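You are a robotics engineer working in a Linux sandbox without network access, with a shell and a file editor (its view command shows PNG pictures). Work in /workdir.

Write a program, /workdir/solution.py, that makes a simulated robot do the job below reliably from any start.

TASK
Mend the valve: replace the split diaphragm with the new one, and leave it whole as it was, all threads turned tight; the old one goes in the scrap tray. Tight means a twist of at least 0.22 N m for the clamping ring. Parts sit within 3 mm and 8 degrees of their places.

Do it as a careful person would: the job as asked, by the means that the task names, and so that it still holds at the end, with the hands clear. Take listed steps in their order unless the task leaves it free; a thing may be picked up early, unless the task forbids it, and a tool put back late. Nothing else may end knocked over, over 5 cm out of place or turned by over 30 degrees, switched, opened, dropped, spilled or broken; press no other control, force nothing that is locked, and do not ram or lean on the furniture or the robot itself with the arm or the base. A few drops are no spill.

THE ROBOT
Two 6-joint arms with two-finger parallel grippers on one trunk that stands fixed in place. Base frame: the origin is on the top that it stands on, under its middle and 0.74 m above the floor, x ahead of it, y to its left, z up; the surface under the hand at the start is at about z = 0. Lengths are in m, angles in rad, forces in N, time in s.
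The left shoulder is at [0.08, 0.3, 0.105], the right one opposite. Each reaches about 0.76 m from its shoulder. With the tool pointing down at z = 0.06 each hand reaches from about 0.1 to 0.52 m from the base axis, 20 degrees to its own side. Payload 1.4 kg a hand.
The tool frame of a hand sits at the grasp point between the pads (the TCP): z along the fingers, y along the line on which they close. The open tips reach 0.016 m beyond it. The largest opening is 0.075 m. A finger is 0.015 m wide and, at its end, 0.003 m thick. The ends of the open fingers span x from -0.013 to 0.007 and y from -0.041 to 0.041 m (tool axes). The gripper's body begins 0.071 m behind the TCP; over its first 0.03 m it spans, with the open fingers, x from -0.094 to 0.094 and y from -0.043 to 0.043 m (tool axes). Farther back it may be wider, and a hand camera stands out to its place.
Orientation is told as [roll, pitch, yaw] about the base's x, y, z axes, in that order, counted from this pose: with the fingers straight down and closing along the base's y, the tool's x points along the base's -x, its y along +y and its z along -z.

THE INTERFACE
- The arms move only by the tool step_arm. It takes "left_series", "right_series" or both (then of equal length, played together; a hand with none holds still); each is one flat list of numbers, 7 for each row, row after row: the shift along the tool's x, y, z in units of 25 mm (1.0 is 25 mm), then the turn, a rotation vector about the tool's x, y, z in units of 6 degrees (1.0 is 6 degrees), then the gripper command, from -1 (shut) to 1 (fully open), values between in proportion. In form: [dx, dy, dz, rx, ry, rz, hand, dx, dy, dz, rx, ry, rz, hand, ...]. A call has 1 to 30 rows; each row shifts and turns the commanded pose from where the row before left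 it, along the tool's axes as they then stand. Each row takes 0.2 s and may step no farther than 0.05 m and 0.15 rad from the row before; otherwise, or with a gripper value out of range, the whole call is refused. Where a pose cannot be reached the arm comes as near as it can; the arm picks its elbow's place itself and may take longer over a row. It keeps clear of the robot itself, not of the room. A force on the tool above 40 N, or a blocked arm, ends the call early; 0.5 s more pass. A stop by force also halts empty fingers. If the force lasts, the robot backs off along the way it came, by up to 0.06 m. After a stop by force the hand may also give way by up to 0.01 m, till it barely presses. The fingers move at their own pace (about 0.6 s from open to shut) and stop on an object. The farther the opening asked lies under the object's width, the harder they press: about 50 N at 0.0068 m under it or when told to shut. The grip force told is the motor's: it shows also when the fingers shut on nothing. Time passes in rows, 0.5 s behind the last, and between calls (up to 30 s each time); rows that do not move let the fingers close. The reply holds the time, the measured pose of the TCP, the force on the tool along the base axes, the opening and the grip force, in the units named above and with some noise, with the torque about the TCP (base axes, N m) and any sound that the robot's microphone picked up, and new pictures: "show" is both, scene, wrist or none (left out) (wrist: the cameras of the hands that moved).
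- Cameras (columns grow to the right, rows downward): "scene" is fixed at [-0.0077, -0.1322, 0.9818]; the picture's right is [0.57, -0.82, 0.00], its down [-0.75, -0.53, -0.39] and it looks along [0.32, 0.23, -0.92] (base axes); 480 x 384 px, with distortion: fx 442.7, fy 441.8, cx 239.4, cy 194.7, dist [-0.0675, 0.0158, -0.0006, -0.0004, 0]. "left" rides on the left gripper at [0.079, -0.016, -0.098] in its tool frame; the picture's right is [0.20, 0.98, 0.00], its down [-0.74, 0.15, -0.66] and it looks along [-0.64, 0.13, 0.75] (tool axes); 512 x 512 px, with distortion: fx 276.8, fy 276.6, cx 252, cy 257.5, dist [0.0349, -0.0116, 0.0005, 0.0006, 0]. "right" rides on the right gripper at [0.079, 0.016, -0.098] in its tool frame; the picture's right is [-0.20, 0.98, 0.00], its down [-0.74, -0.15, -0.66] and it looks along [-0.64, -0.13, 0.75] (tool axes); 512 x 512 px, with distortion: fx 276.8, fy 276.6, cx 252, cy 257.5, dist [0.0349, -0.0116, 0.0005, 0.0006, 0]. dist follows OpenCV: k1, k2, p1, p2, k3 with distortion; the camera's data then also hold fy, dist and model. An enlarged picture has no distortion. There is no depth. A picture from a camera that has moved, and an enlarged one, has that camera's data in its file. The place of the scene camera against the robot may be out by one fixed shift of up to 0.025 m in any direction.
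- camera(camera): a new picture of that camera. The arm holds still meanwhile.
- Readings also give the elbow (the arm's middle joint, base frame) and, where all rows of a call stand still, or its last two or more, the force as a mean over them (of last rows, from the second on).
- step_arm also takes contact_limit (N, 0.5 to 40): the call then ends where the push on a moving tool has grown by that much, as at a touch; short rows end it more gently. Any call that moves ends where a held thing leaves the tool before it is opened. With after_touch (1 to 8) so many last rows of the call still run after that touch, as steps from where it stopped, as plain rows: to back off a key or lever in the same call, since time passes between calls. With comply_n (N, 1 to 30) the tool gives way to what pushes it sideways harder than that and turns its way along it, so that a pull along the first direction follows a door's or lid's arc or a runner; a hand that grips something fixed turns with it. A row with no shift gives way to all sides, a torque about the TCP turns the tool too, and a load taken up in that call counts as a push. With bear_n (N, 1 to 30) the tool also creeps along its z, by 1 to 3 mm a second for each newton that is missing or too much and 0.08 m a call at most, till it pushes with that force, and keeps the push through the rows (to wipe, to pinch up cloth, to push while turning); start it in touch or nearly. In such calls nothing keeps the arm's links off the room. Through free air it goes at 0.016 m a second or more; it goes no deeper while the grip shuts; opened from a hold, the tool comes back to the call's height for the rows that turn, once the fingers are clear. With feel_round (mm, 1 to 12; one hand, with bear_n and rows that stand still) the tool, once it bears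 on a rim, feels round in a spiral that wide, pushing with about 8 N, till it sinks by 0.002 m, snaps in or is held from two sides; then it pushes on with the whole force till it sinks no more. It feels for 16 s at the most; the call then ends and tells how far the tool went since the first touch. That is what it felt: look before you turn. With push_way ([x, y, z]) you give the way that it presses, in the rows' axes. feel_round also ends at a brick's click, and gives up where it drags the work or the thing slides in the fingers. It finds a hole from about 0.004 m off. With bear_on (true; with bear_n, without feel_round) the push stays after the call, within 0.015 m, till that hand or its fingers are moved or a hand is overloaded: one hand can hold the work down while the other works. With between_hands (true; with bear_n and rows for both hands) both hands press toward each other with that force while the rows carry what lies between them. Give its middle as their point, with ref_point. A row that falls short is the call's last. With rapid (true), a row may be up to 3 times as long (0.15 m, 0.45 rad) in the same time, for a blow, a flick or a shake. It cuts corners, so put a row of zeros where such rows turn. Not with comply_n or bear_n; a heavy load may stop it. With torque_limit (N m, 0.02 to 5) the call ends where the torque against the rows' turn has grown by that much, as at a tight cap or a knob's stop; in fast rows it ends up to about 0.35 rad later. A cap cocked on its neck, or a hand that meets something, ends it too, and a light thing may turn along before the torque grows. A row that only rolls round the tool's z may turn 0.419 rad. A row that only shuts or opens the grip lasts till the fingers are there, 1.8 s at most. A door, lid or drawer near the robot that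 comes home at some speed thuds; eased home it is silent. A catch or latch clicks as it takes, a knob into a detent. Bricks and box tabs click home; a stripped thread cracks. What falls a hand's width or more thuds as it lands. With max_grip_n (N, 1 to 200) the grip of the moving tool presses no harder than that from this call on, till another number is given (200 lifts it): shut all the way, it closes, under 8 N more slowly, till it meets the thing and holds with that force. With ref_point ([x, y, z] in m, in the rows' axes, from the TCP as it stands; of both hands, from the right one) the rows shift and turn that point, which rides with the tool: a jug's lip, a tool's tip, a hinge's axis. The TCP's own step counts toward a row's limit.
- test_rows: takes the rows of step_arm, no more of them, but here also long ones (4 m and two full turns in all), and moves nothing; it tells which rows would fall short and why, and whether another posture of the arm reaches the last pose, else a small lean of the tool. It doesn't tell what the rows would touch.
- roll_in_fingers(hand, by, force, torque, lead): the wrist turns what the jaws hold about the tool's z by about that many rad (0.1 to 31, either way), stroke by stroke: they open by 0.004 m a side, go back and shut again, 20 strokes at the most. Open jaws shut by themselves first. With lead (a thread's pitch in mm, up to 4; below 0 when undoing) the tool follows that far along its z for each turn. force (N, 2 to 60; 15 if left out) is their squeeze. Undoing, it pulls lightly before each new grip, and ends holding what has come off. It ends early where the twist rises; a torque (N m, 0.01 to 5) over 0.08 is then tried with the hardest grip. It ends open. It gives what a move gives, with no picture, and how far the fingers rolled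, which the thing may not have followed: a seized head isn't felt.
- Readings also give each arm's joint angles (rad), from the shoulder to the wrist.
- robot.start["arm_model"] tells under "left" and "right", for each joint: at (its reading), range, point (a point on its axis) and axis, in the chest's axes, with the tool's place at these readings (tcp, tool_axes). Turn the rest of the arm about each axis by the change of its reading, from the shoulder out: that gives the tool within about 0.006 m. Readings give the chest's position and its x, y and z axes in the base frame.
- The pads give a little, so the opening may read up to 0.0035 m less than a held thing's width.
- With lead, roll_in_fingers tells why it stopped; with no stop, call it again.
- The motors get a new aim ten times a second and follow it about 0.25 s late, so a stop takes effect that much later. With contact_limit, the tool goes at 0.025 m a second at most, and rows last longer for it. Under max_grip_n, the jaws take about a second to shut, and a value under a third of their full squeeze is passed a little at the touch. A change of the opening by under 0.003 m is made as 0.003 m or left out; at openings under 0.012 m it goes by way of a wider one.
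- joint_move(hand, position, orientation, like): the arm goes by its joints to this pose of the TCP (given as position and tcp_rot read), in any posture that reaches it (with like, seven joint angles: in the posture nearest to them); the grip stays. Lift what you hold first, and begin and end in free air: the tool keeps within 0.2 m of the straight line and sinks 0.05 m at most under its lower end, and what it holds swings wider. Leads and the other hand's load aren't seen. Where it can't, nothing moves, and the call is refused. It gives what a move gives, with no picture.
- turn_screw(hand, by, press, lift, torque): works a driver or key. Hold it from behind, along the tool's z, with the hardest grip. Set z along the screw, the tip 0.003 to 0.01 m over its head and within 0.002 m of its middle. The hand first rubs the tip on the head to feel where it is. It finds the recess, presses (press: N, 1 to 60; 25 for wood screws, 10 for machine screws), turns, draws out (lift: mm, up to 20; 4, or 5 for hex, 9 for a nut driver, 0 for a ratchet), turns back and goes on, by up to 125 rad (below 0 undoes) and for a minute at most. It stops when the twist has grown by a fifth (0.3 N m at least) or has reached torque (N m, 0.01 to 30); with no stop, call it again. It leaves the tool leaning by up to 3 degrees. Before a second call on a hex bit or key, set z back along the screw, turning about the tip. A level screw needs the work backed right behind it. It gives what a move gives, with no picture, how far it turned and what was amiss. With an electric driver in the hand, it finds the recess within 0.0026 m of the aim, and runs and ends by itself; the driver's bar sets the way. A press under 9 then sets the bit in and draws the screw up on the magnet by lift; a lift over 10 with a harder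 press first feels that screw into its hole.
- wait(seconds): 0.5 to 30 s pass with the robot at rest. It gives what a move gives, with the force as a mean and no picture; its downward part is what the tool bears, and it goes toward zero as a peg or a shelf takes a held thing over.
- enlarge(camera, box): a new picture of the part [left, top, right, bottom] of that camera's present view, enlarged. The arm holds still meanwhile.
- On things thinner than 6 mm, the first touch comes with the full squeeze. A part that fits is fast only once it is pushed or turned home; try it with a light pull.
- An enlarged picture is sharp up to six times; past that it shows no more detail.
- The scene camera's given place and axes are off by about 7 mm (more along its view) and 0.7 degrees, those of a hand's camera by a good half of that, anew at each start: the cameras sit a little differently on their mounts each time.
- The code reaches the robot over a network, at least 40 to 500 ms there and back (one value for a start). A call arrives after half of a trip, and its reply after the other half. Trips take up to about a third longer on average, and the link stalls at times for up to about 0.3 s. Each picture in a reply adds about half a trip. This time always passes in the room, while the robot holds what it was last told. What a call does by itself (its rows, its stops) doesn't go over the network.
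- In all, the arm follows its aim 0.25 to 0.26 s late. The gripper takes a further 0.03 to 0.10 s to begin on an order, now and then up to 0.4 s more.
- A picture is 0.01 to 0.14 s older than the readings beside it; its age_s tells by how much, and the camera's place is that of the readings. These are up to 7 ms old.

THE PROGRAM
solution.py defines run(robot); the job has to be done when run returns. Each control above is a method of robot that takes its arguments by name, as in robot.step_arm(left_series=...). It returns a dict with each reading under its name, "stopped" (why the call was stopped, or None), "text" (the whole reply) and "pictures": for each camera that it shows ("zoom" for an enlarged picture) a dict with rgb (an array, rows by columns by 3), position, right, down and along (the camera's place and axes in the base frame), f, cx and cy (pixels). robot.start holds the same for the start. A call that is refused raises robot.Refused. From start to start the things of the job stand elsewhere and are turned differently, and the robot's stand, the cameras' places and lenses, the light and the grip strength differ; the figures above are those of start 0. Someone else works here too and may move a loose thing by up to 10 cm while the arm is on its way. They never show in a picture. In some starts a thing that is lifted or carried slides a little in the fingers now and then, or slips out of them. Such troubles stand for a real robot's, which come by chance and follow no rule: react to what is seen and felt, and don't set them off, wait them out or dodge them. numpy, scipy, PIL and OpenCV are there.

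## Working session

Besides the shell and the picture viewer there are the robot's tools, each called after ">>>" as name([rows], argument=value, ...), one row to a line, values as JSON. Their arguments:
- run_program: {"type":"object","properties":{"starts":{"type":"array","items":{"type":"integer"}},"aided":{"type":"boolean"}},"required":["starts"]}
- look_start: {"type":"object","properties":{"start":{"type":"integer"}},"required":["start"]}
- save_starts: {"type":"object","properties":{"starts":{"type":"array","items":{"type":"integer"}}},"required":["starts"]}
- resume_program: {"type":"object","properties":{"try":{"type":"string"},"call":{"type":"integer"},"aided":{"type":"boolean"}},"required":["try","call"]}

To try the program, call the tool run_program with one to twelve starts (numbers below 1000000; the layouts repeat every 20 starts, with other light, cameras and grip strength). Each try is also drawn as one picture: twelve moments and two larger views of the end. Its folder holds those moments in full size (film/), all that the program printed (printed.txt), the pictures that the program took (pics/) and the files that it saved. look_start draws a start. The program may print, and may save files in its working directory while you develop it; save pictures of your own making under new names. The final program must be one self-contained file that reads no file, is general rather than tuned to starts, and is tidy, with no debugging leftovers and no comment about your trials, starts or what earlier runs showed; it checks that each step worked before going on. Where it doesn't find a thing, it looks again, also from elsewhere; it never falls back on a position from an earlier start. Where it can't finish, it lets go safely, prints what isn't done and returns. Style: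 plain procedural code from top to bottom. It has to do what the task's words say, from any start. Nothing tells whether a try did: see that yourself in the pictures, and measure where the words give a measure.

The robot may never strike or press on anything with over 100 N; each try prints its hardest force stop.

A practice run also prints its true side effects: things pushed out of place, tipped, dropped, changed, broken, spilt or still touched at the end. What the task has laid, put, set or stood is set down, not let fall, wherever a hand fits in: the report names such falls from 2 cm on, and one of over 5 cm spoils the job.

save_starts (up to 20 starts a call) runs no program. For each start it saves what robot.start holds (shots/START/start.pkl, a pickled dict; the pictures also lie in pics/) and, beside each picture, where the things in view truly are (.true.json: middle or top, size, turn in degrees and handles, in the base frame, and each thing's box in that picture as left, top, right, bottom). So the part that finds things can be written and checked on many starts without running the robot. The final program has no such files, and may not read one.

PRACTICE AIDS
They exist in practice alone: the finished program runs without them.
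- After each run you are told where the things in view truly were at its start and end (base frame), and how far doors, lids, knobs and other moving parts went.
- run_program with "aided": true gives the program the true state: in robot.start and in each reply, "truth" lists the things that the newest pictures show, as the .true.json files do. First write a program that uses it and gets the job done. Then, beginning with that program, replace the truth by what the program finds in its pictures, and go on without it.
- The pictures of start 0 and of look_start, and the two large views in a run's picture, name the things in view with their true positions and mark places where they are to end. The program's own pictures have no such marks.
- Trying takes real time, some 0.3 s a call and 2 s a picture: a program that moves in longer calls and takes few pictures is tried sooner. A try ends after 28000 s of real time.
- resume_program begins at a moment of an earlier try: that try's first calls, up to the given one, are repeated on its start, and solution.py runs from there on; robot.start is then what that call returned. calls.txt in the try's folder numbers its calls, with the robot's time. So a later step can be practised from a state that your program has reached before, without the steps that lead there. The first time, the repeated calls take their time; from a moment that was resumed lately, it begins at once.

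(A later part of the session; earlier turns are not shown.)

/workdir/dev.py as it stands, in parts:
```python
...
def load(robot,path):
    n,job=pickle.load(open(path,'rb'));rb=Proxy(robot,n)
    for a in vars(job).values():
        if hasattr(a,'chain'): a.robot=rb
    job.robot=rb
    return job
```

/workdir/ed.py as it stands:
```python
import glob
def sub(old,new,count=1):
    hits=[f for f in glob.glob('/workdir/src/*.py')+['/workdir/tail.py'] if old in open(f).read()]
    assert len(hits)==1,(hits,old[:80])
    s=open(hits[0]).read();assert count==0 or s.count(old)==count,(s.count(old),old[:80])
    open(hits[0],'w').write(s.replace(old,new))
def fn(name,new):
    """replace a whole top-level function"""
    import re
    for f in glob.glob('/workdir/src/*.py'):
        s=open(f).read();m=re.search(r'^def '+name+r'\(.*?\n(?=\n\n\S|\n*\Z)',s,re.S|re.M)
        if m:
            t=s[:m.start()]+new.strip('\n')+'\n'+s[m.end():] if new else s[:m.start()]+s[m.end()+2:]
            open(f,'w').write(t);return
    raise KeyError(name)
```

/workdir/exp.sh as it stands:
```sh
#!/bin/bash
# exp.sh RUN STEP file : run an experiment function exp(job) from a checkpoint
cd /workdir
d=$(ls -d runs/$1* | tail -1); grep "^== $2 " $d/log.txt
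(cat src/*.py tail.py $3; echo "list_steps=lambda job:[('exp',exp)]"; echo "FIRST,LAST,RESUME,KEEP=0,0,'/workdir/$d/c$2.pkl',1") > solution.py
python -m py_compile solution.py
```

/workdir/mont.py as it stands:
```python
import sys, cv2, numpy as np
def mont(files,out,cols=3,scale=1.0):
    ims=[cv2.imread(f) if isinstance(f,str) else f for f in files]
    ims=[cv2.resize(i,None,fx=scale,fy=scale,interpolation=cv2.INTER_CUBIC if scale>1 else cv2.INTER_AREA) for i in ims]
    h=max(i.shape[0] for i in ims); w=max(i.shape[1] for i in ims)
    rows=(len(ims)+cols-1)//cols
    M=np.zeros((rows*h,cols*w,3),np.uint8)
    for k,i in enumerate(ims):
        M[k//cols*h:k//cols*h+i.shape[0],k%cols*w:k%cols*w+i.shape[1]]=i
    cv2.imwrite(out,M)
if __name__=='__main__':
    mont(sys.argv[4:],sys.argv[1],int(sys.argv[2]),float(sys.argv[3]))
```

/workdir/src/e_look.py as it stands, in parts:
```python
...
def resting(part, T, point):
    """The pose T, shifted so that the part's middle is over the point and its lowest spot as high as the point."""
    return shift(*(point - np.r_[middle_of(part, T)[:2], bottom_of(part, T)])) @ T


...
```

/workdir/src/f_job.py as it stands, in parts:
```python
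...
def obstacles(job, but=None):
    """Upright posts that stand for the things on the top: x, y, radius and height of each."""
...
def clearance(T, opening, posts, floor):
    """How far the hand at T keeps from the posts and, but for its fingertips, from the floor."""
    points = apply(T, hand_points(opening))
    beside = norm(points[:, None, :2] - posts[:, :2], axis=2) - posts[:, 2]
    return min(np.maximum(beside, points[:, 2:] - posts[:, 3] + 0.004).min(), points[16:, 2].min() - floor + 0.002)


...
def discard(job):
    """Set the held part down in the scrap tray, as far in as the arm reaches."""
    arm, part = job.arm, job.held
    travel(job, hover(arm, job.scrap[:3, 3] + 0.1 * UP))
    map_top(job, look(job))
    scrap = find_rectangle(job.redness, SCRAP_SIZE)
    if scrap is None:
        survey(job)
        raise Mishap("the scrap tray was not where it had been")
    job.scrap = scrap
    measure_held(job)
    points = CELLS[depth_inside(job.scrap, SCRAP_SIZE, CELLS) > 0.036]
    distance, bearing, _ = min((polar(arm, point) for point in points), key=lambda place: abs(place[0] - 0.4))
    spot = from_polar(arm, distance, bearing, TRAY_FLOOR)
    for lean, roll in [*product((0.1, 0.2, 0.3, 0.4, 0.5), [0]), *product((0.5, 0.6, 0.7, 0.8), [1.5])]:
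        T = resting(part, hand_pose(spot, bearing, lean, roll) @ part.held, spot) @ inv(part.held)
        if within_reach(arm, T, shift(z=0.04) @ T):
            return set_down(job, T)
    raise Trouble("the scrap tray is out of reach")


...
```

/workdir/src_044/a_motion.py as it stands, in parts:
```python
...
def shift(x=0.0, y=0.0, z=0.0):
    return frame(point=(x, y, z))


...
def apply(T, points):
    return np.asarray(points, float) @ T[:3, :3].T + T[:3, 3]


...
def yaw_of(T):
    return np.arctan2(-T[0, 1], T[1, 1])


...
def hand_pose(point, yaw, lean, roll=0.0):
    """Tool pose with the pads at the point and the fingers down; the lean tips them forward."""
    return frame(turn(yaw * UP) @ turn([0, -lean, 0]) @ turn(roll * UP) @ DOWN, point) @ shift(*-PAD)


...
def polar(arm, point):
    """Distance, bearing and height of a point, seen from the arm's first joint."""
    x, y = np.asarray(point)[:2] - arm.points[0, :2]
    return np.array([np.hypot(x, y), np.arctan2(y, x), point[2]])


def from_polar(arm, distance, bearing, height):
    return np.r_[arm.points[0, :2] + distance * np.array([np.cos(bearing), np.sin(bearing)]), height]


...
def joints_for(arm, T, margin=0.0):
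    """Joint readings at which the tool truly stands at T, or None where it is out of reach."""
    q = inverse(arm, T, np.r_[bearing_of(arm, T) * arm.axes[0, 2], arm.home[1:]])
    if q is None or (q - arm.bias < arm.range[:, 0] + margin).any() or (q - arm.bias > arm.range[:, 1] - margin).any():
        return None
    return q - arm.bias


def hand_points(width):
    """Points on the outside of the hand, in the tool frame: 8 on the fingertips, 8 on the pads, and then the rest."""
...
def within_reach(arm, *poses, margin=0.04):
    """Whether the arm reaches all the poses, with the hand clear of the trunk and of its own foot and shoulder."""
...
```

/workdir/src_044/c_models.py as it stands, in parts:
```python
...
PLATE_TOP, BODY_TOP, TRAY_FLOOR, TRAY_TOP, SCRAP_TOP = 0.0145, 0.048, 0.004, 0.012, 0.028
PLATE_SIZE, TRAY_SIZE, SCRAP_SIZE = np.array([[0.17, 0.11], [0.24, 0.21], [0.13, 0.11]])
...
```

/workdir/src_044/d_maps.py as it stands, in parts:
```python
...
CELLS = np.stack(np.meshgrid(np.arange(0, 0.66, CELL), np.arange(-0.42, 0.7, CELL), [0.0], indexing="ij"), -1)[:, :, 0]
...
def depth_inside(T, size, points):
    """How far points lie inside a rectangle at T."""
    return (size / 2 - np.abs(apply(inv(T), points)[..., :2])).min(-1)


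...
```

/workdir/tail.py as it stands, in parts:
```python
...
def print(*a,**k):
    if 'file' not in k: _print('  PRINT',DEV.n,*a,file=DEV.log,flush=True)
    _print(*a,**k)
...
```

```bash
cd /workdir && cat lib.py py && cat src/e_look.py
```

```text
import glob,pickle,sys,os,time,json
for _f in sorted(glob.glob('/workdir/src/*.py')): exec(compile(open(_f).read(),_f,'exec'))
np.set_printoptions(precision=4,suppress=True,linewidth=200,legacy='1.25')
from mont import mont
exec(open('/workdir/draw.py').read())
def load_fit(run,k):
    d=sorted(glob.glob(f'/workdir/runs/{run}*'))[0];e=pickle.load(open(f'{d}/f{k:03d}.pkl','rb'))
    e['view']=new_view({**e['lens'],'rgb':cv2.imdecode(e['png'],1)},e['pose'],e['white'],e['screens']);return SimpleNamespace(**e)
#!/bin/bash
cd /workdir; PYTHONPATH=/workdir:$PYTHONPATH python "$@"
# ---------------------------------------------------------------- looking

LEANS = (0.1, 0.2, 0.0, 0.3, 0.4, -0.1)
LOOK_HEIGHT = 0.15
SEEN = 0.55                               # the share of its outline that a part has to show
FIRM = [0.003] * 3 + [0.01] * 3           # how far off a known pose may be, along and about its axes
LOOSE = [0.005] * 3 + [0.08] * 3          # and a guessed one
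SURVEY = [(0.17, 0.7), (0.17, 0.05), (0.2, -0.6), (0.36, -1.0), (0.3, 0.4), (0.3, -0.3), (0.22, -1.15),
          (0.38, -0.7), (0.38, -1.25), (0.24, 1.1)]   # distance and bearing of places to look from


def new_job(robot):
    arm, picture = new_arm(robot, "left"), robot.start["pictures"]["left"]
    job = SimpleNamespace(
        arm=arm, lens=picture, white=white_of(picture["rgb"]), mount=inv(tool_pose(arm)) @ camera_pose(picture),
        bias=np.zeros(6), valve=None, tray=None, scrap=None, held=None, blocked=[],
        warmth=np.zeros(CELLS.shape[:2]), redness=np.zeros(CELLS.shape[:2]),
        cap=new_part("cap", cap_model(), 0.097, 0.0251, 0.010, (0, 1.47, np.pi)),
        coil=new_part("coil", coil_model(), 0.059, 0.0374, 0.019),
        ring=new_part("ring", ring_model(), 0.039, 0.0490, 0.012),
        tube=new_part("core tube", tube_model(), 0.048, 0.0148, 0.037, (0, 1.82)),
        old=new_part("split diaphragm", diaphragm_model(ANY), 0.042, 0.0099, 0.019, (0, 2.0)),
        new=new_part("new diaphragm", diaphragm_model(BLUE), 0.042, 0.0099, 0.019, (0, 2.0)))
    job.stack = [job.old, job.tube, job.ring, job.coil, job.cap]
    job.parts = job.stack + [job.new]
    return job


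def in_valve(job, part):
    return any(part is other for other in job.stack)


def seat_of(job, part):
    return job.valve @ shift(z=part.seat) @ spin(part.yaw)


def over_valve(job, T):
    return norm(T[:2, 3] - job.valve[:2, 3]) < 0.02


def upright(T):
    return tilt_of(T) < 0.6


def middle_of(part, T):
    return apply(T, part.height / 2 * UP)


def bottom_of(part, T):
    return apply(T, part.model.hull)[:, 2].min()


def top_of(part, T):
    return apply(T, part.model.hull)[:, 2].max()


def resting(part, T, point):
    """The pose T, shifted so that the part's middle is over the point and its lowest spot as high as the point."""
    return shift(*(point - np.r_[middle_of(part, T)[:2], bottom_of(part, T)])) @ T


def loose_parts(job):
    return [part for part in job.parts if part.pose is not None and part is not job.held and not in_valve(job, part)]


def pose_of(job, part):
    """Where the part is believed to be, or None."""
    if part is job.held:
        return tool_pose(job.arm) @ part.held
    if in_valve(job, part) and job.valve is not None:
        return seat_of(job, part) @ shift(z=0.0 if part.pose is None else part.pose[2, 3] - part.seat)
    return part.pose


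def screens(job, but):
    """The solids that may block the camera's sight."""
    solids = placed_solids(finger_model(job.arm.width).solids, tool_pose(job.arm), 0.001)
    if job.valve is not None and but is not BODY:
        solids += placed_solids(BODY.solids, job.valve)
    for part in job.parts:
        T = pose_of(job, part)
        if T is not None and part.model is not but:
            solids += placed_solids(part.model.solids, T, 0.003 if part is job.held else 0.0)
    return solids


def look(job, model=None, T=None, margin=0.008):
    """A view through the hand's camera: the whole of it, or enlarged round a model at T."""
    arm = job.arm
    if T is None:
        reply = arm.robot.camera(camera=arm.hand)
    else:
        whole = new_view(job.lens, tool_pose(arm) @ job.mount, job.white)
        size = len(whole.image)
        uv = np.clip(project(whole, apply(T, model.edges[:, :3])), 0, size)
        half = np.clip(np.ptp(uv, axis=0).max() / 2 + margin * pixels_per_metre(whole, T), 50, size / 2)
        middle = np.clip((uv.min(0) + uv.max(0)) / 2, half, size - half)
        reply = arm.robot.enlarge(camera=arm.hand, box=[int(x) for x in (*(middle - half), *(middle + half))])
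    picture = reply["pictures"][arm.hand if T is None else "zoom"]
    return new_view(picture, tool_pose(arm) @ job.mount, job.white, screens(job, model))


def hover(arm, point):
    """A pose within reach that has the pads at the point, or as near to it as may be."""
    distance, bearing, height = polar(arm, point)
    for back in np.arange(0, 0.4, 0.02) * np.sign(distance - 0.25):
        for lean in LEANS:
            T = hand_pose(from_polar(arm, distance - back, bearing, height), bearing, lean)
            if within_reach(arm, T):
                return T
    raise Mishap("there is no place to look from")


def reachable(arm, T):
    """The pose T, leaned about the tool's tip as little as it takes to be within reach."""
    tip = apply(T, arm.tip)
    across = turn(polar(arm, tip)[1] * UP)[:, 1]
    for lean in (0, 0.05, -0.05, 0.1, -0.1, 0.2, -0.2, 0.3, -0.3):
        leaned = turn_about(tip, -lean * across) @ T
        if within_reach(arm, leaned, margin=0.01):
            return leaned
    raise Mishap("a pose is out of reach")


def calibrate_camera(job):
    """Find where the camera sits on the hand, by the outline of the fingers."""
    arm, spread = job.arm, [0.004] * 3 + [0.008] * 3
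    fingers = new_model([finger_model(arm.width).edges], [])
    for distance, bearing in SURVEY[:5]:
        move(arm, hover(arm, from_polar(arm, distance, bearing, LOOK_HEIGHT)))
        tool = tool_pose(arm)
        view = look(job, fingers, tool)
        view.screens = []
        rough = locate(view, fingers, [shift(z=z) @ tool for z in np.arange(-5, 6) * 0.003], 0.015, spread)
        T, share, _ = fit(view, fingers, rough.pose, spread, 0.002)
        if share > 0.85:
            job.mount = inv(T) @ view.pose
            return
    raise Trouble("the hand's camera does not show the fingers clearly")


def search_valve(job):
    """Look for the valve all round its place, from higher up, in case it has been moved."""
    travel(job, hover(job.arm, apply(job.valve, (LOOK_HEIGHT + 0.03) * UP)))
    guesses = [job.valve @ spin(yaw) for yaw in np.arange(-11, 12) * 0.07]
    T, share, _ = locate(look(job, BODY), BODY, guesses, 0.11, LOOSE, 0.0035)
    if share > 0.75:
        job.valve = shift(*T[:2, 3]) @ spin(yaw_of(T))


def measure_valve(job):
    """Measure where the hand stands against the valve, and take the arm's bias from that."""
    def closely(T):
        return locate(view, BODY, [T @ shift(z=z) for z in (0, -0.004, 0.004)], 0.006, FIRM, 0.001)

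    arm, view = job.arm, look(job, BODY, job.valve, 0.014)
    best = closely(job.valve)
    if best.share < 0.9:
        guesses = [job.valve @ shift(z=z) @ spin(yaw) for z in (-0.01, 0, 0.01) for yaw in np.arange(-3, 4) * 0.04]
        best = max(best, closely(locate(view, BODY, guesses, 0.025, LOOSE, 0.003).pose), key=lambda found: found.score)
    camera = inv(best.pose) @ view.pose
    q = inverse(arm, job.valve @ camera @ inv(job.mount), arm.q + arm.bias)
    if best.share < 0.65 or q is None:
        search_valve(job)
        raise Mishap("the valve is not seen where it was")
    arm.bias = q - arm.q
    return arm.q.copy(), camera


def calibrate_arm(job, sightings):
    """Find the joints' bias, the camera's tilt and the valve's pose that explain the sightings best."""
    arm = job.arm

    def unpack(x):
        return x[:6], shift(*x[6:8]) @ spin(x[8]), turn_about(PAD, [*x[9:], 0]) @ job.mount

    def misfit(x):
        bias, valve, mount = unpack(x)
        errors = [difference(forward(arm, q + bias)[0], valve @ camera @ inv(mount)) / ([0.0005] * 3 + [0.003] * 3)
                  for q, camera in sightings]
        return np.r_[np.concatenate(errors), bias / ([0.015] * 3 + [0.05] * 3), x[9:] / 0.005]

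    start = np.r_[job.bias, job.valve[:2, 3], yaw_of(job.valve), 0, 0]
    job.bias, job.valve, mount = unpack(least_squares(misfit, start, x_scale=0.01, loss="soft_l1", f_scale=2).x)
    arm.bias = job.bias
    return mount


def find_valve(job):
    """Find the valve, and calibrate the arm by looking at it from several sides."""
    arm = job.arm
    scene = arm.robot.camera(camera="scene")["pictures"]["scene"]
    T = spot_valve(new_view(scene, camera_pose(scene), white_of(scene["rgb"])), [0.005, 0.005, 0.015, 0.01, 0.01, 0.05])
    places = [from_polar(arm, *place, LOOK_HEIGHT) for place in SURVEY]
    for _ in SURVEY:
        move(arm, hover(arm, places.pop(0) if T is None else apply(T, LOOK_HEIGHT * UP)))
        view, expected = look(job), T is not None
        T = spot_valve(view, [0.01, 0.01, 0.02, 0.08, 0.08, 0.05])
        if expected and T is not None:
            break
    else:
        raise Trouble("the valve was not found")
    band = apply(inv(T), CELLS[np.abs(depth_inside(T, PLATE_SIZE + 0.06, CELLS)) < 0.015]) * [1, 1, 0]
    job.white = white_of(job.white * sample(view.image, project(view, apply(T, band))[None]))
    job.valve = shift(*T[:2, 3]) @ spin(yaw_of(T))
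    sightings = [(arm.q.copy(), inv(T) @ view.pose)]
    calibrate_arm(job, sightings)
    sightings = []
    for nearer, aside, roll, height in [(0, 0, 0, 0.15), (0, 0, 1, 0.14), (0, 0, -1, 0.14), (0.06, 0.06, 0, 0.17),
                                        (0.06, -0.06, 0, 0.17), (-0.03, 0, 0, 0.135)]:
        distance, bearing, _ = polar(arm, job.valve[:3, 3])
        T = hover(arm, from_polar(arm, distance - nearer, bearing + aside / distance, height))
        move(arm, reachable(arm, T @ turn_about(PAD, -roll * UP)))
        try:
            sightings.append(measure_valve(job))
            mount = calibrate_arm(job, sightings)
        except Mishap as mishap:
            print("calibrating:", mishap)
    if len(sightings) < 3:
        raise Trouble("the valve could not be measured")
    job.mount = mount


def map_top(job, view):
    """Note where the view shows the beige tray and the red scrap tray."""
    seen, brightness, warmth, redness = top_view(view, TRAY_FLOOR)
    job.warmth[seen] = np.where((brightness > 0.4) & (warmth < 0.14), np.clip((warmth - 0.03) / 0.02, -1, 1), -1)[seen]
    above, _, _, red_above = top_view(view, SCRAP_TOP)
    job.redness[seen & above] = np.where(np.minimum(redness, red_above) > 0.11, 1, -1)[seen & above]


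def survey(job):
    """Look over the top until the tray and the scrap tray are found."""
    arm = job.arm
    for count, place in enumerate(SURVEY):
        travel(job, hover(arm, from_polar(arm, *place, LOOK_HEIGHT)))
        view = look(job)
        map_top(job, view)
        if count >= 3:
            job.tray, job.scrap = find_rectangle(job.warmth, TRAY_SIZE), find_rectangle(job.redness, SCRAP_SIZE)
            if job.tray is not None and job.scrap is not None:
                return
    raise Trouble("the tray or the scrap tray was not found")


def platforms(job):
    """Pose, size, floor height and rim height of the valve's base plate and of the trays."""
    known = [(job.valve, PLATE_SIZE, PLATE_TOP, PLATE_TOP), (job.tray, TRAY_SIZE, TRAY_FLOOR, TRAY_TOP),
             (job.scrap, SCRAP_SIZE, TRAY_FLOOR, SCRAP_TOP)]
    return [platform for platform in known if platform[0] is not None]


def rest_poses(part, point, steepest=np.pi):
    """The poses in which a part may have come to rest on the point, free or leaning on something."""
    leaning = [tilt for tilt in np.arange(0.3, 3, 0.3) if np.abs(np.subtract(part.tilts, tilt)).min() > 0.17]
    return [resting(part, spin(yaw) @ frame(turn([tilt, 0, 0])), point)
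            for tilt in [*part.tilts, *leaning] if tilt <= steepest
            for yaw in np.linspace(0, 2 * np.pi, 1 + int(22 * np.sin(tilt)), endpoint=False)]


def on_floor(job, point):
    """The point's place on the top, or on the base plate or in the tray that is there."""
    floors = [floor for T, size, floor, _ in platforms(job) if depth_inside(T, size, point) > 0]
    return np.r_[point[:2], max(floors, default=0.0)]


def come_to_rest(part, T, within=np.pi):
    """The pose T, tipped about the part's middle to the nearest tilt at which it rests free, if it is that near."""
    change = min((tilt - tilt_of(T) for tilt in part.tilts), key=abs)
    hinge = np.cross(UP, T[:3, 2]) / max(1e-6, np.sin(tilt_of(T)))
    return turn_about(middle_of(part, T), hinge * change * (abs(change) < within)) @ T


def recognise(view, part, believed, others, radius):
    """Fit a part in one of the believed poses, unless it fits clearly better in one of the others."""
    firm, loose = locate(view, part.model, believed, radius, FIRM), locate(view, part.model, others, radius, LOOSE)
    return loose if loose.score > 1.2 * firm.score + 4 else firm


def oriented(job, part, view, T):
    """The pose T of a fitted outline, turned as the part is. Only the coil looks different from each side."""
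    if part is not job.coil:
        return T
    T, upward = turn_coil(view, part.model, T)
    believed = np.sign(T[:3, 2] @ pose_of(job, part)[:3, 2])
    if in_valve(job, part) or upward + 2 * believed > 0:
        return T
    return T @ turn_about(part.height / 2 * UP, [0, np.pi, 0])


def measure_part(job, part, least=SEEN):
    """Measure a part that rests about where it is believed to be."""
    guess = come_to_rest(part, pose_of(job, part), 0.15)
    if in_valve(job, part):
        believed = [shift(z=z) @ seat_of(job, part) for z in (0, 0.003, 0.006, 0.009)]
        others, radius = rest_poses(part, believed[1][:3, 3], 0.7), 0.006
    else:
        believed, others, radius = [guess], rest_poses(part, on_floor(job, middle_of(part, guess))), 0.012
    view = look(job, part.model, guess, radius + 0.01)
    T, share, _ = recognise(view, part, believed, others, radius)
    if share < least:
        raise Mishap("it is not seen where it was")
    part.pose = oriented(job, part, view, T)
    return part.pose


def hunt(job, part):
    """Look for a part from several places round where it was last, or round the tray, and then everywhere.

    Returns whether it was found.
    """
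    def unclaimed(T):
        return all(norm(middle_of(part, T) - middle_of(other, other.pose)) > 0.015 for other in others)

    arm, last = job.arm, (job.tray if pose_of(job, part) is None else pose_of(job, part))[:3, 3]
    distance, bearing, _ = polar(arm, last)
    others = [other for other in loose_parts(job) if other is not part]
    nearby = [(max(0.1, distance - nearer), bearing + aside / distance)
              for nearer, aside in [(0.03, 0), (0.09, 0.08), (0.09, -0.08), (-0.05, 0.08), (-0.05, -0.08), (0.13, 0)]]
    job.stack = [other for other in job.stack if other is not part]
    for place in nearby + SURVEY:
        part.pose = None
        travel(job, hover(arm, from_polar(arm, *place, LOOK_HEIGHT)))
        view = look(job, part.model)
        fits = [locate(view, part.model, rest_poses(part, on_floor(job, spot)), 0.015, LOOSE, 0.002)
                for spot in standouts(view, last)]
        for part.pose, share, _ in sorted(fits, key=lambda found: -found.score)[:4]:
            with suppress(Mishap):
                if share > 0.6 and unclaimed(part.pose) and unclaimed(measure_part(job, part, 0.7)):
                    return True
    part.pose = None
    return False


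def check_on(job, part):
    """Go over the place where a part is believed to be, and measure it. Returns whether it is there."""
    fitted = in_valve(job, part)
    height = part.height / 2 + (0.03 if fitted else 0.06)
    travel(job, hover(job.arm, middle_of(part, pose_of(job, part)) + height * UP))
    if fitted:
        measure_valve(job)
    try:
        measure_part(job, part)
    except Mishap as mishap:
        print(f"Looking for the {part.name}: {mishap}")
        return False
    return True


def find(job, part):
    """A part's pose. One that is not where it was is hunted for: it may also have dropped onto its seat."""
    job.arm.opening = FULL_OPEN
    for _ in range(4):
        fitted = in_valve(job, part)
        if pose_of(job, part) is not None and check_on(job, part):
            return part.pose
        if not hunt(job, part) or (over_valve(job, part.pose) and not fitted):
            job.stack.append(part)
    raise Trouble(f"the {part.name} was not found")


def check_neighbours(job, part):
    """Look at the loose parts round a part, since they may have been moved or knocked into the hand's way."""
    for other in loose_parts(job):
        if other is not part and norm(other.pose[:2, 3] - part.pose[:2, 3]) < 0.2 and not check_on(job, other):
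            hunt(job, other)


def holds(arm, part):
    """Whether the fingers are on the part. When it slips out, they shut on nothing or on a thinner one under it."""
    return arm.width > part.width - 0.004


def measure_held(job):
    """Measure how the held part lies in the fingers, in which it may have slid or swung."""
    arm, part = job.arm, job.held
    guess, tool = pose_of(job, part), tool_pose(arm)
    slid = [shift(z=z) @ guess for z in np.arange(-4, 2) * 0.003]
    for swings, margin in [(np.arange(-4, 5) * 0.12, 0.018), (np.arange(-11, 12) * 0.15, 0.035)]:
        swung = [turn_about(apply(tool, PAD), swing * tool[:3, 1]) @ T for T in slid for swing in swings]
        view = look(job, part.model, guess, margin)
        T, share, _ = recognise(view, part, slid, swung, 0.006)
        if share >= SEEN and holds(arm, part):
            part.held = inv(tool) @ oriented(job, part, view, T)
            arm.tip = part.held[:3, 3]
            return
    raise Mishap("it is not seen in the fingers")
```

```bash
cd /workdir && cat > /tmp/q.py <<'E'
from lib import *
n,k,job=pickle.load(open('/workdir/runs/048_start149/end.pkl','rb'))
arm=job.arm
print(arm.range, arm.home)
print(job.scrap[:3,3], yaw_of(job.scrap), arm.bias)
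part=job.old
print(part.held)
for depth in (0.036,0.03):
  points = CELLS[depth_inside(job.scrap, SCRAP_SIZE, CELLS) > depth]
  distance, bearing, _ = min((polar(arm, point) for point in points), key=lambda place: abs(place[0] - 0.4))
  spot = from_polar(arm, distance, bearing, TRAY_FLOOR)
  print(distance,bearing)
  for lean, roll in [*product((0.1, 0.2, 0.3, 0.4, 0.5,0.6,0.7,0.8), [0]), *product((0.5, 0.6, 0.7, 0.8), [1.5])]:
    T = resting(part, hand_pose(spot, bearing, lean, roll) @ part.held, spot) @ inv(part.held)
    print(lean,roll,within_reach(arm, T, shift(z=0.04) @ T),[None if joints_for(arm,shift(z=z)@T) is None else np.round(joints_for(arm,shift(z=z)@T)[1:4],2) for z in (0,0.04,0.08)], 'low', np.round(apply(T,hand_points(0.03))[:,2].min(),3))
E
./py /tmp/q.py; cat /tmp/x.py
```

```text
[[-2.5831  3.0194]
 [-1.5359  2.0595]
 [ 0.0349  3.0543]
 [-1.5359  1.5359]
 [ 0.0349  3.1067]
 [-2.0595  2.0595]] [0.0117 0.4318 1.3294 1.3832 1.5614 0.0127]
[ 0.2575 -0.26    0.    ] 1.9000000000000001 [-0.      0.0099 -0.     -0.0356 -0.0616  0.0447]
[[ 0.9813 -0.1643 -0.1005  0.0019]
 [-0.1652 -0.9863 -0.0007  0.0001]
 [-0.0991  0.0173 -0.9949  0.0269]
 [ 0.      0.      0.      1.    ]]
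0.5652709527297505 -1.2420528793929209
0.1 0 False [None, None, None] low 0.014
0.2 0 False [None, None, None] low 0.015
0.3 0 False [None, None, None] low 0.016
0.4 0 False [array([1.18, 0.34, 1.25]), None, None] low 0.017
0.5 0 True [array([0.91, 0.88, 0.88]), array([0.94, 0.66, 1.06]), None] low 0.017
0.6 0 True [array([0.79, 1.14, 0.64]), array([0.78, 1.  , 0.79]), array([0.81, 0.79, 0.97])] low 0.018
0.7 0 True [array([0.69, 1.34, 0.43]), array([0.67, 1.23, 0.57]), array([0.66, 1.08, 0.73])] low 0.018
0.8 0 True [array([0.63, 1.52, 0.23]), array([0.58, 1.42, 0.36]), array([0.56, 1.29, 0.51])] low 0.018
0.5 1.5 True [array([0.75, 1.25, 0.67]), array([0.72, 1.13, 0.82]), array([0.73, 0.96, 0.98])] low 0.012
0.6 1.5 True [array([0.67, 1.43, 0.47]), array([0.63, 1.33, 0.61]), array([0.62, 1.2 , 0.76])] low 0.012
0.7 1.5 True [array([0.61, 1.59, 0.27]), array([0.56, 1.5 , 0.41]), array([0.53, 1.39, 0.55])] low 0.011
0.8 1.5 True [array([0.58, 1.72, 0.07]), array([0.51, 1.65, 0.21]), array([0.47, 1.55, 0.35])] low 0.01
0.5589331355359063 -1.247631346184488
0.1 0 False [None, None, None] low 0.014
0.2 0 False [None, None, None] low 0.015
0.3 0 False [None, None, None] low 0.016
0.4 0 False [array([1.07, 0.56, 1.14]), None, None] low 0.017
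0.5 0 True [array([0.88, 0.95, 0.84]), array([0.89, 0.76, 1.02]), None] low 0.017
0.6 0 True [array([0.76, 1.19, 0.62]), array([0.74, 1.06, 0.77]), array([0.76, 0.86, 0.94])] low 0.018
0.7 0 True [array([0.67, 1.39, 0.41]), array([0.64, 1.28, 0.55]), array([0.63, 1.13, 0.71])] low 0.018
0.8 0 True [array([0.6 , 1.55, 0.21]), array([0.56, 1.46, 0.35]), array([0.53, 1.34, 0.5 ])] low 0.018
0.5 1.5 True [array([0.72, 1.3 , 0.65]), array([0.69, 1.18, 0.8 ]), array([0.7 , 1.02, 0.96])] low 0.012
0.6 1.5 True [array([0.65, 1.47, 0.45]), array([0.61, 1.37, 0.59]), array([0.59, 1.24, 0.74])] low 0.012
0.7 1.5 True [array([0.59, 1.62, 0.25]), array([0.54, 1.54, 0.39]), array([0.51, 1.43, 0.54])] low 0.011
0.8 1.5 True [array([0.56, 1.75, 0.06]), array([0.49, 1.68, 0.2 ]), array([0.45, 1.59, 0.34])] low 0.01
def exp(job):
    global play
    take(job, job.old)
    _play=play
    def play(arm,*a,**k):
        _play(arm,*a,**k)
        arm.robot.camera(camera='scene')
        t=[v for n,v in DEV.truth.items() if 'scrap' in n]
        say('   SCRAP',[{k:v for k,v in x.items() if k in('middle_m','middle','top','centre')} or str(x)[:150] for x in t],state(arm),'lean',round(tilt_of(tool_pose(arm)@frame(DOWN)),2))
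    discard(job)
    find(job, job.old)
    say('scrap believed',mm(job.scrap[:3,3]),yaw_of(job.scrap))
```

```bash
cd /workdir && cat > /tmp/q.py <<'E'
from lib import *
n,k,job=pickle.load(open('/workdir/runs/048_start149/end.pkl','rb'))
arm=job.arm
part=job.old
print(SCRAP_TOP,SCRAP_SIZE,TRAY_FLOOR)
posts=obstacles(job,part)
for depth in (0.036,):
  points = CELLS[depth_inside(job.scrap, SCRAP_SIZE, CELLS) > depth]
  distance, bearing, _ = min((polar(arm, point) for point in points), key=lambda place: abs(place[0] - 0.4))
  spot = from_polar(arm, distance, bearing, TRAY_FLOOR)
  print(distance,bearing)
  for lean, roll in [*product((0.1, 0.2, 0.3, 0.4, 0.5,0.55,0.6,0.7,0.8), [0]), *product((0.3,0.4,0.5, 0.6, 0.7, 0.8), [1.5])]:
    T = resting(part, hand_pose(spot, bearing, lean, roll) @ part.held, spot) @ inv(part.held)
    print(lean,roll,within_reach(arm, T, shift(z=0.04) @ T),within_reach(arm, T, shift(z=0.1) @ T),np.round(clearance(T,0.03,posts,TRAY_FLOOR),4))
E
./py /tmp/q.py; grep -h "move travel<set_down" runs/04[356]*/log.txt | awk '{print}' | grep -E "pull=\[ *-?[0-9]+ +-?[0-9]{2,3} +-[0-9]{2,3}" | sed 's/.*tip=/tip=/' | awk '{print}' | grep -E " -(6|7|8|9)[0-9] | -1[0-9][0-9] " | head -20
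```

```text
0.028 [0.13 0.11] 0.004
0.5652709527297505 -1.2420528793929209
0.1 0 False False 0.02
0.2 0 False False 0.0204
0.3 0 False False 0.02
0.4 0 False False 0.0191
0.5 0 True False 0.0182
0.55 0 True False 0.0178
0.6 0 True True 0.0174
0.7 0 True True 0.0168
0.8 0 True True 0.0151
0.3 1.5 True False 0.0061
0.4 1.5 True False 0.0056
0.5 1.5 True True 0.0053
0.6 1.5 True True 0.0053
0.7 1.5 True True 0.0056
0.8 1.5 True True 0.0034
tip=[ 254.5 -113.6   40.1] F=[-1.16, 2.14, -1.06] Tz=0.0 w=9.5 pull=[ -6  42 -68  41  11  -8]
```

```bash
cd /workdir && cat > /tmp/e.py <<'E'
from ed import *
sub('''    for lean, roll in [*product((0.1, 0.2, 0.3, 0.4, 0.5), [0]), *product((0.5, 0.6, 0.7, 0.8), [1.5])]:
        T = resting(part, hand_pose(spot, bearing, lean, roll) @ part.held, spot) @ inv(part.held)
        if within_reach(arm, T, shift(z=0.04) @ T):
''','''    slants = [*product((0.1, 0.2, 0.3, 0.4, 0.5, 0.6), [0]), *product((0.5, 0.6, 0.7, 0.8), [1.5])]
    for headroom, (lean, roll) in product((0.1, 0.04), slants):
        T = resting(part, hand_pose(spot, bearing, lean, roll) @ part.held, spot) @ inv(part.held)
        if within_reach(arm, T, shift(z=headroom) @ T):
''')
E
./py /tmp/e.py && python lint.py && ./exp.sh 046_start149 11 /tmp/x.py
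```

```text
unused []
lines 1698 longest 120 over 125: 0
== 11 put the split diaphragm in the scrap tray call 235 real 424
```

>>> resume_program(try="046_start149", call=235, aided=true)

```text
start 149: the program ran to its end; ended at 561 s after 54 calls; force stops 0; side effects: none; picture: runs/049_start149/film.png
truly, at the start (base frame, m): returned valve body middle [0.235, 0.01, 0.024], turned -48.0 degrees; new diaphragm middle [0.307, 0.174, 0.019], turned -63.0 degrees; solenoid coil middle [0.238, 0.013, 0.077], turned -48.0 degrees; clamping ring middle [0.235, 0.01, 0.049], turned -48.0 degrees; coil cap middle [0.235, 0.01, 0.104], turned -48.0 degrees; scrap tray top [0.256, -0.246, 0.004], turned -71.0 degrees; valve repair tray middle [0.299, 0.258, 0.006], turned -87.0 degrees; scrap tray middle [0.256, -0.246, 0.014], turned -71.0 degrees; solenoid valve leaflet middle [0.537, 0.123, 0.133], turned -88.0 degrees
truly, at the end (base frame, m): returned valve body middle [0.235, 0.01, 0.024], turned -48.0 degrees; new diaphragm middle [0.307, 0.174, 0.019], turned -63.0 degrees; core tube middle [0.369, 0.347, 0.034], turned 17.0 degrees; solenoid coil middle [0.367, 0.239, 0.024], turned -104.0 degrees; clamping ring middle [0.298, 0.302, 0.015], turned 47.0 degrees; coil cap middle [0.247, 0.233, 0.012], turned -11.0 degrees; split diaphragm middle [0.247, -0.239, 0.018], turned -61.0 degrees; scrap tray top [0.258, -0.252, 0.004], turned -71.0 degrees; scrap tray middle [0.258, -0.252, 0.014], turned -71.0 degrees; solenoid valve leaflet middle [0.537, 0.123, 0.133], turned -88.0 degrees
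calls 289 real 41
```

```bash
cd /workdir && sed -n '/measure_held<take/,$p' runs/049*/log.txt | cut -c1-220
```

```text
  fit 69 n=256 measure_held<take share=0.68 at=[246.7  -2.5  65.3] tilt=0.027 off=[  4.   -4.3   7.1 -15.6 -19.9  -0. ]
   SCRAP [{'centre': [0.256, -0.246, 0.014]}] n=258 t=529 tip=[247.9  -4.1  88.8] F=[-0.77, 1.25, -1.08] Tz=-0.02 w=9.6 pull=[  3  12 -25  19  -7   1] lean 0.11
    move travel<discard err=[ 1.2 -1.6  0.6] n=258 t=529 tip=[247.9  -4.1  88.8] F=[-0.77, 1.25, -1.08] Tz=-0.02 w=9.6 pull=[  3  12 -25  19  -7   1]
   SCRAP [{'centre': [0.256, -0.246, 0.014]}] n=260 t=532 tip=[ 239.  -206.4   97.2] F=[-0.8, 3.7, -1.79] Tz=0.04 w=9.6 pull=[  6  32 -44  11 -10 -10] lean 0.45
    move travel<discard err=[-3.8  3.8  4.2] n=260 t=532 tip=[ 239.  -206.4   97.2] F=[-0.8, 3.7, -1.79] Tz=0.04 w=9.6 pull=[  6  32 -44  11 -10 -10]
  fit 70 n=262 measure_held<discard share=0.88 at=[ 236.1 -201.4   99.6] tilt=0.366 off=[-2.8  5.  14.4  3.3  1.7 -0.2]
   SCRAP [{'centre': [0.256, -0.246, 0.014]}] n=264 t=536 tip=[ 246.8 -238.3   70.8] F=[1.59, -3.62, 0.45] Tz=0.02 w=9.6 pull=[ 12 -23  -5  -8   8  -7] lean 0.59
    move travel<set_down err=[ 1.9  3.3 -5.1] n=264 t=536 tip=[ 246.8 -238.3   70.8] F=[1.59, -3.62, 0.45] Tz=0.02 w=9.6 pull=[ 12 -23  -5  -8   8  -7]
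   SCRAP [{'centre': [0.256, -0.246, 0.014]}] n=266 t=539 tip=[ 244.2 -243.2   31.2] F=[0.24, -0.45, 1.05] Tz=-0.03 w=9.6 pull=[ 8 28 -2 -3  6 -6] lean 0.61
    move set_down<discard err=[-0.7 -1.7  1.3] n=266 t=539 tip=[ 244.2 -243.2   31.2] F=[0.24, -0.45, 1.05] Tz=-0.03 w=9.6 pull=[ 8 28 -2 -3  6 -6]
   SCRAP [{'centre': [0.256, -0.246, 0.014]}] n=268 t=540 tip=[ 244.  -242.3   29.7] F=[0.19, -0.28, 0.63] Tz=-0.02 w=9.6 pull=[  8  20   6 -11  14  -7] lean 0.6
    move descend<set_down err=[-0.8 -0.8  3.5] n=268 t=540 tip=[ 244.  -242.3   29.7] F=[0.19, -0.28, 0.63] Tz=-0.02 w=9.6 pull=[  8  20   6 -11  14  -7]
   SCRAP [{'centre': [0.256, -0.246, 0.014]}] n=270 t=542 tip=[ 244.6 -240.6   21.1] F=[0.26, -0.11, 0.62] Tz=-0.03 w=9.6 pull=[ 7 28 -2 -9  5 -5] lean 0.6
    move descend<set_down err=[-0.3  0.9 -0.1] n=270 t=542 tip=[ 244.6 -240.6   21.1] F=[0.26, -0.11, 0.62] Tz=-0.03 w=9.6 pull=[ 7 28 -2 -9  5 -5]
   SCRAP [{'centre': [0.256, -0.246, 0.014]}] n=272 t=544 tip=[ 244.2 -241.2   18.7] F=[0.1, -0.22, 0.4] Tz=-0.01 w=9.6 pull=[  6  19   5 -14   4  -6] lean 0.6
    move descend<set_down err=[-0.6  0.3  2.6] n=272 t=544 tip=[ 244.2 -241.2   18.7] F=[0.1, -0.22, 0.4] Tz=-0.01 w=9.6 pull=[  6  19   5 -14   4  -6]
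   SCRAP [{'centre': [0.257, -0.248, 0.014]}] n=274 t=546 tip=[ 246.5 -242.1   15.8] F=[-0.17, 0.47, 2.98] Tz=0.0 w=9.6 pull=[ -1  33   3  -8 -13  -7] lean 0.61
    move descend<set_down err=[ 1.6 -0.5  4.6] n=274 t=546 tip=[ 246.5 -242.1   15.8] F=[-0.17, 0.47, 2.98] Tz=0.0 w=9.6 pull=[ -1  33   3  -8 -13  -7]
   SCRAP [{'centre': [0.257, -0.249, 0.014]}] n=276 t=548 tip=[ 246.7 -244.1   15.7] F=[-0.4, 0.44, 3.39] Tz=0.04 w=9.6 pull=[ -1  33  19 -19 -17  -6] lean 0.61
    move descend<set_down err=[ 1.8 -2.5  9.5] n=276 t=548 tip=[ 246.7 -244.1   15.7] F=[-0.4, 0.44, 3.39] Tz=0.04 w=9.6 pull=[ -1  33  19 -19 -17  -6]
   SCRAP [{'centre': [0.258, -0.252, 0.014]}] n=278 t=550 tip=[ 247.9 -247.7   15.8] F=[-0.29, 0.61, 4.79] Tz=0.03 w=9.6 pull=[  0  39  22  -9 -15  -9] lean 0.63
    move descend<set_down err=[ 3.  -6.2 14.7] n=278 t=550 tip=[ 247.9 -247.7   15.8] F=[-0.29, 0.61, 4.79] Tz=0.03 w=9.6 pull=[  0  39  22  -9 -15  -9]
   descend set_down<discard [] 3.5 n=278 t=550 tip=[ 247.9 -247.7   15.8] F=[-0.29, 0.61, 4.79] Tz=0.03 w=9.6 pull=[  0  39  22  -9 -15  -9]
   SCRAP [{'centre': [0.258, -0.252, 0.014]}] n=280 t=552 tip=[ 247.4 -249.1   16.8] F=[-0.44, 1.3, 0.65] Tz=0.03 w=9.6 pull=[  2   3 -20   8  -2   0] lean 0.64
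   relax let_go<set_down []  n=280 t=552 tip=[ 247.4 -249.1   16.8] F=[-0.44, 1.3, 0.65] Tz=0.03 w=9.6 pull=[  2   3 -20   8  -2   0]
   SCRAP [{'centre': [0.258, -0.252, 0.014]}] n=282 t=554 tip=[ 244.1 -238.6   32. ] F=[-0.46, 1.08, -0.54] Tz=-0.01 w=25.6 pull=[  3   3 -18   7  -1   1] lean 0.64
   set_fingers let_go<set_down [0.025599999999999998]  n=282 t=554 tip=[ 244.1 -238.6   32. ] F=[-0.46, 1.08, -0.54] Tz=-0.01 w=25.6 pull=[  3   3 -18   7  -1   1]
   SCRAP [{'centre': [0.258, -0.252, 0.014]}] n=284 t=556 tip=[ 245.9 -241.6   59.7] F=[0.17, 0.53, -0.91] Tz=0.0 w=25.6 pull=[  4 -23 -29  19   0   1] lean 0.65
    move let_go<set_down err=[ 1.8 -3.   3.5] n=284 t=556 tip=[ 245.9 -241.6   59.7] F=[0.17, 0.53, -0.91] Tz=0.0 w=25.6 pull=[  4 -23 -29  19   0   1]
   SCRAP [{'centre': [0.258, -0.252, 0.014]}] n=286 t=558 tip=[ 245.3 -241.8   71.4] F=[-0.81, 2.31, -0.93] Tz=0.01 w=74.8 pull=[  3  24 -45  29  -1   2] lean 0.65
    move travel<check_on err=[-0.6 -0.2 -4.7] n=286 t=558 tip=[ 245.3 -241.8   71.4] F=[-0.81, 2.31, -0.93] Tz=0.01 w=74.8 pull=[  3  24 -45  29  -1   2]
   SCRAP [{'centre': [0.258, -0.252, 0.014]}] n=288 t=561 tip=[ 233.  -206.6  108.8] F=[-1.0, 2.46, -0.65] Tz=0.01 w=74.8 pull=[  4  73 -89  64  -6   0] lean 0.44
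    move travel<check_on err=[ 1.1 -2.3 12.7] n=288 t=561 tip=[ 233.  -206.6  108.8] F=[-1.0, 2.46, -0.65] Tz=0.01 w=74.8 pull=[  4  73 -89  64  -6   0]
  fit 71 n=289 measure_part<check_on share=0.92 at=[ 249.4 -251.8    8. ] tilt=0.006 off=[ 4.6 -9.7 -0.2 -6.4  0.2  0. ]
scrap believed [ 257.5 -260.     0. ] 1.9000000000000001
end call 289
  PRINT 289 calls 289 real 41
```

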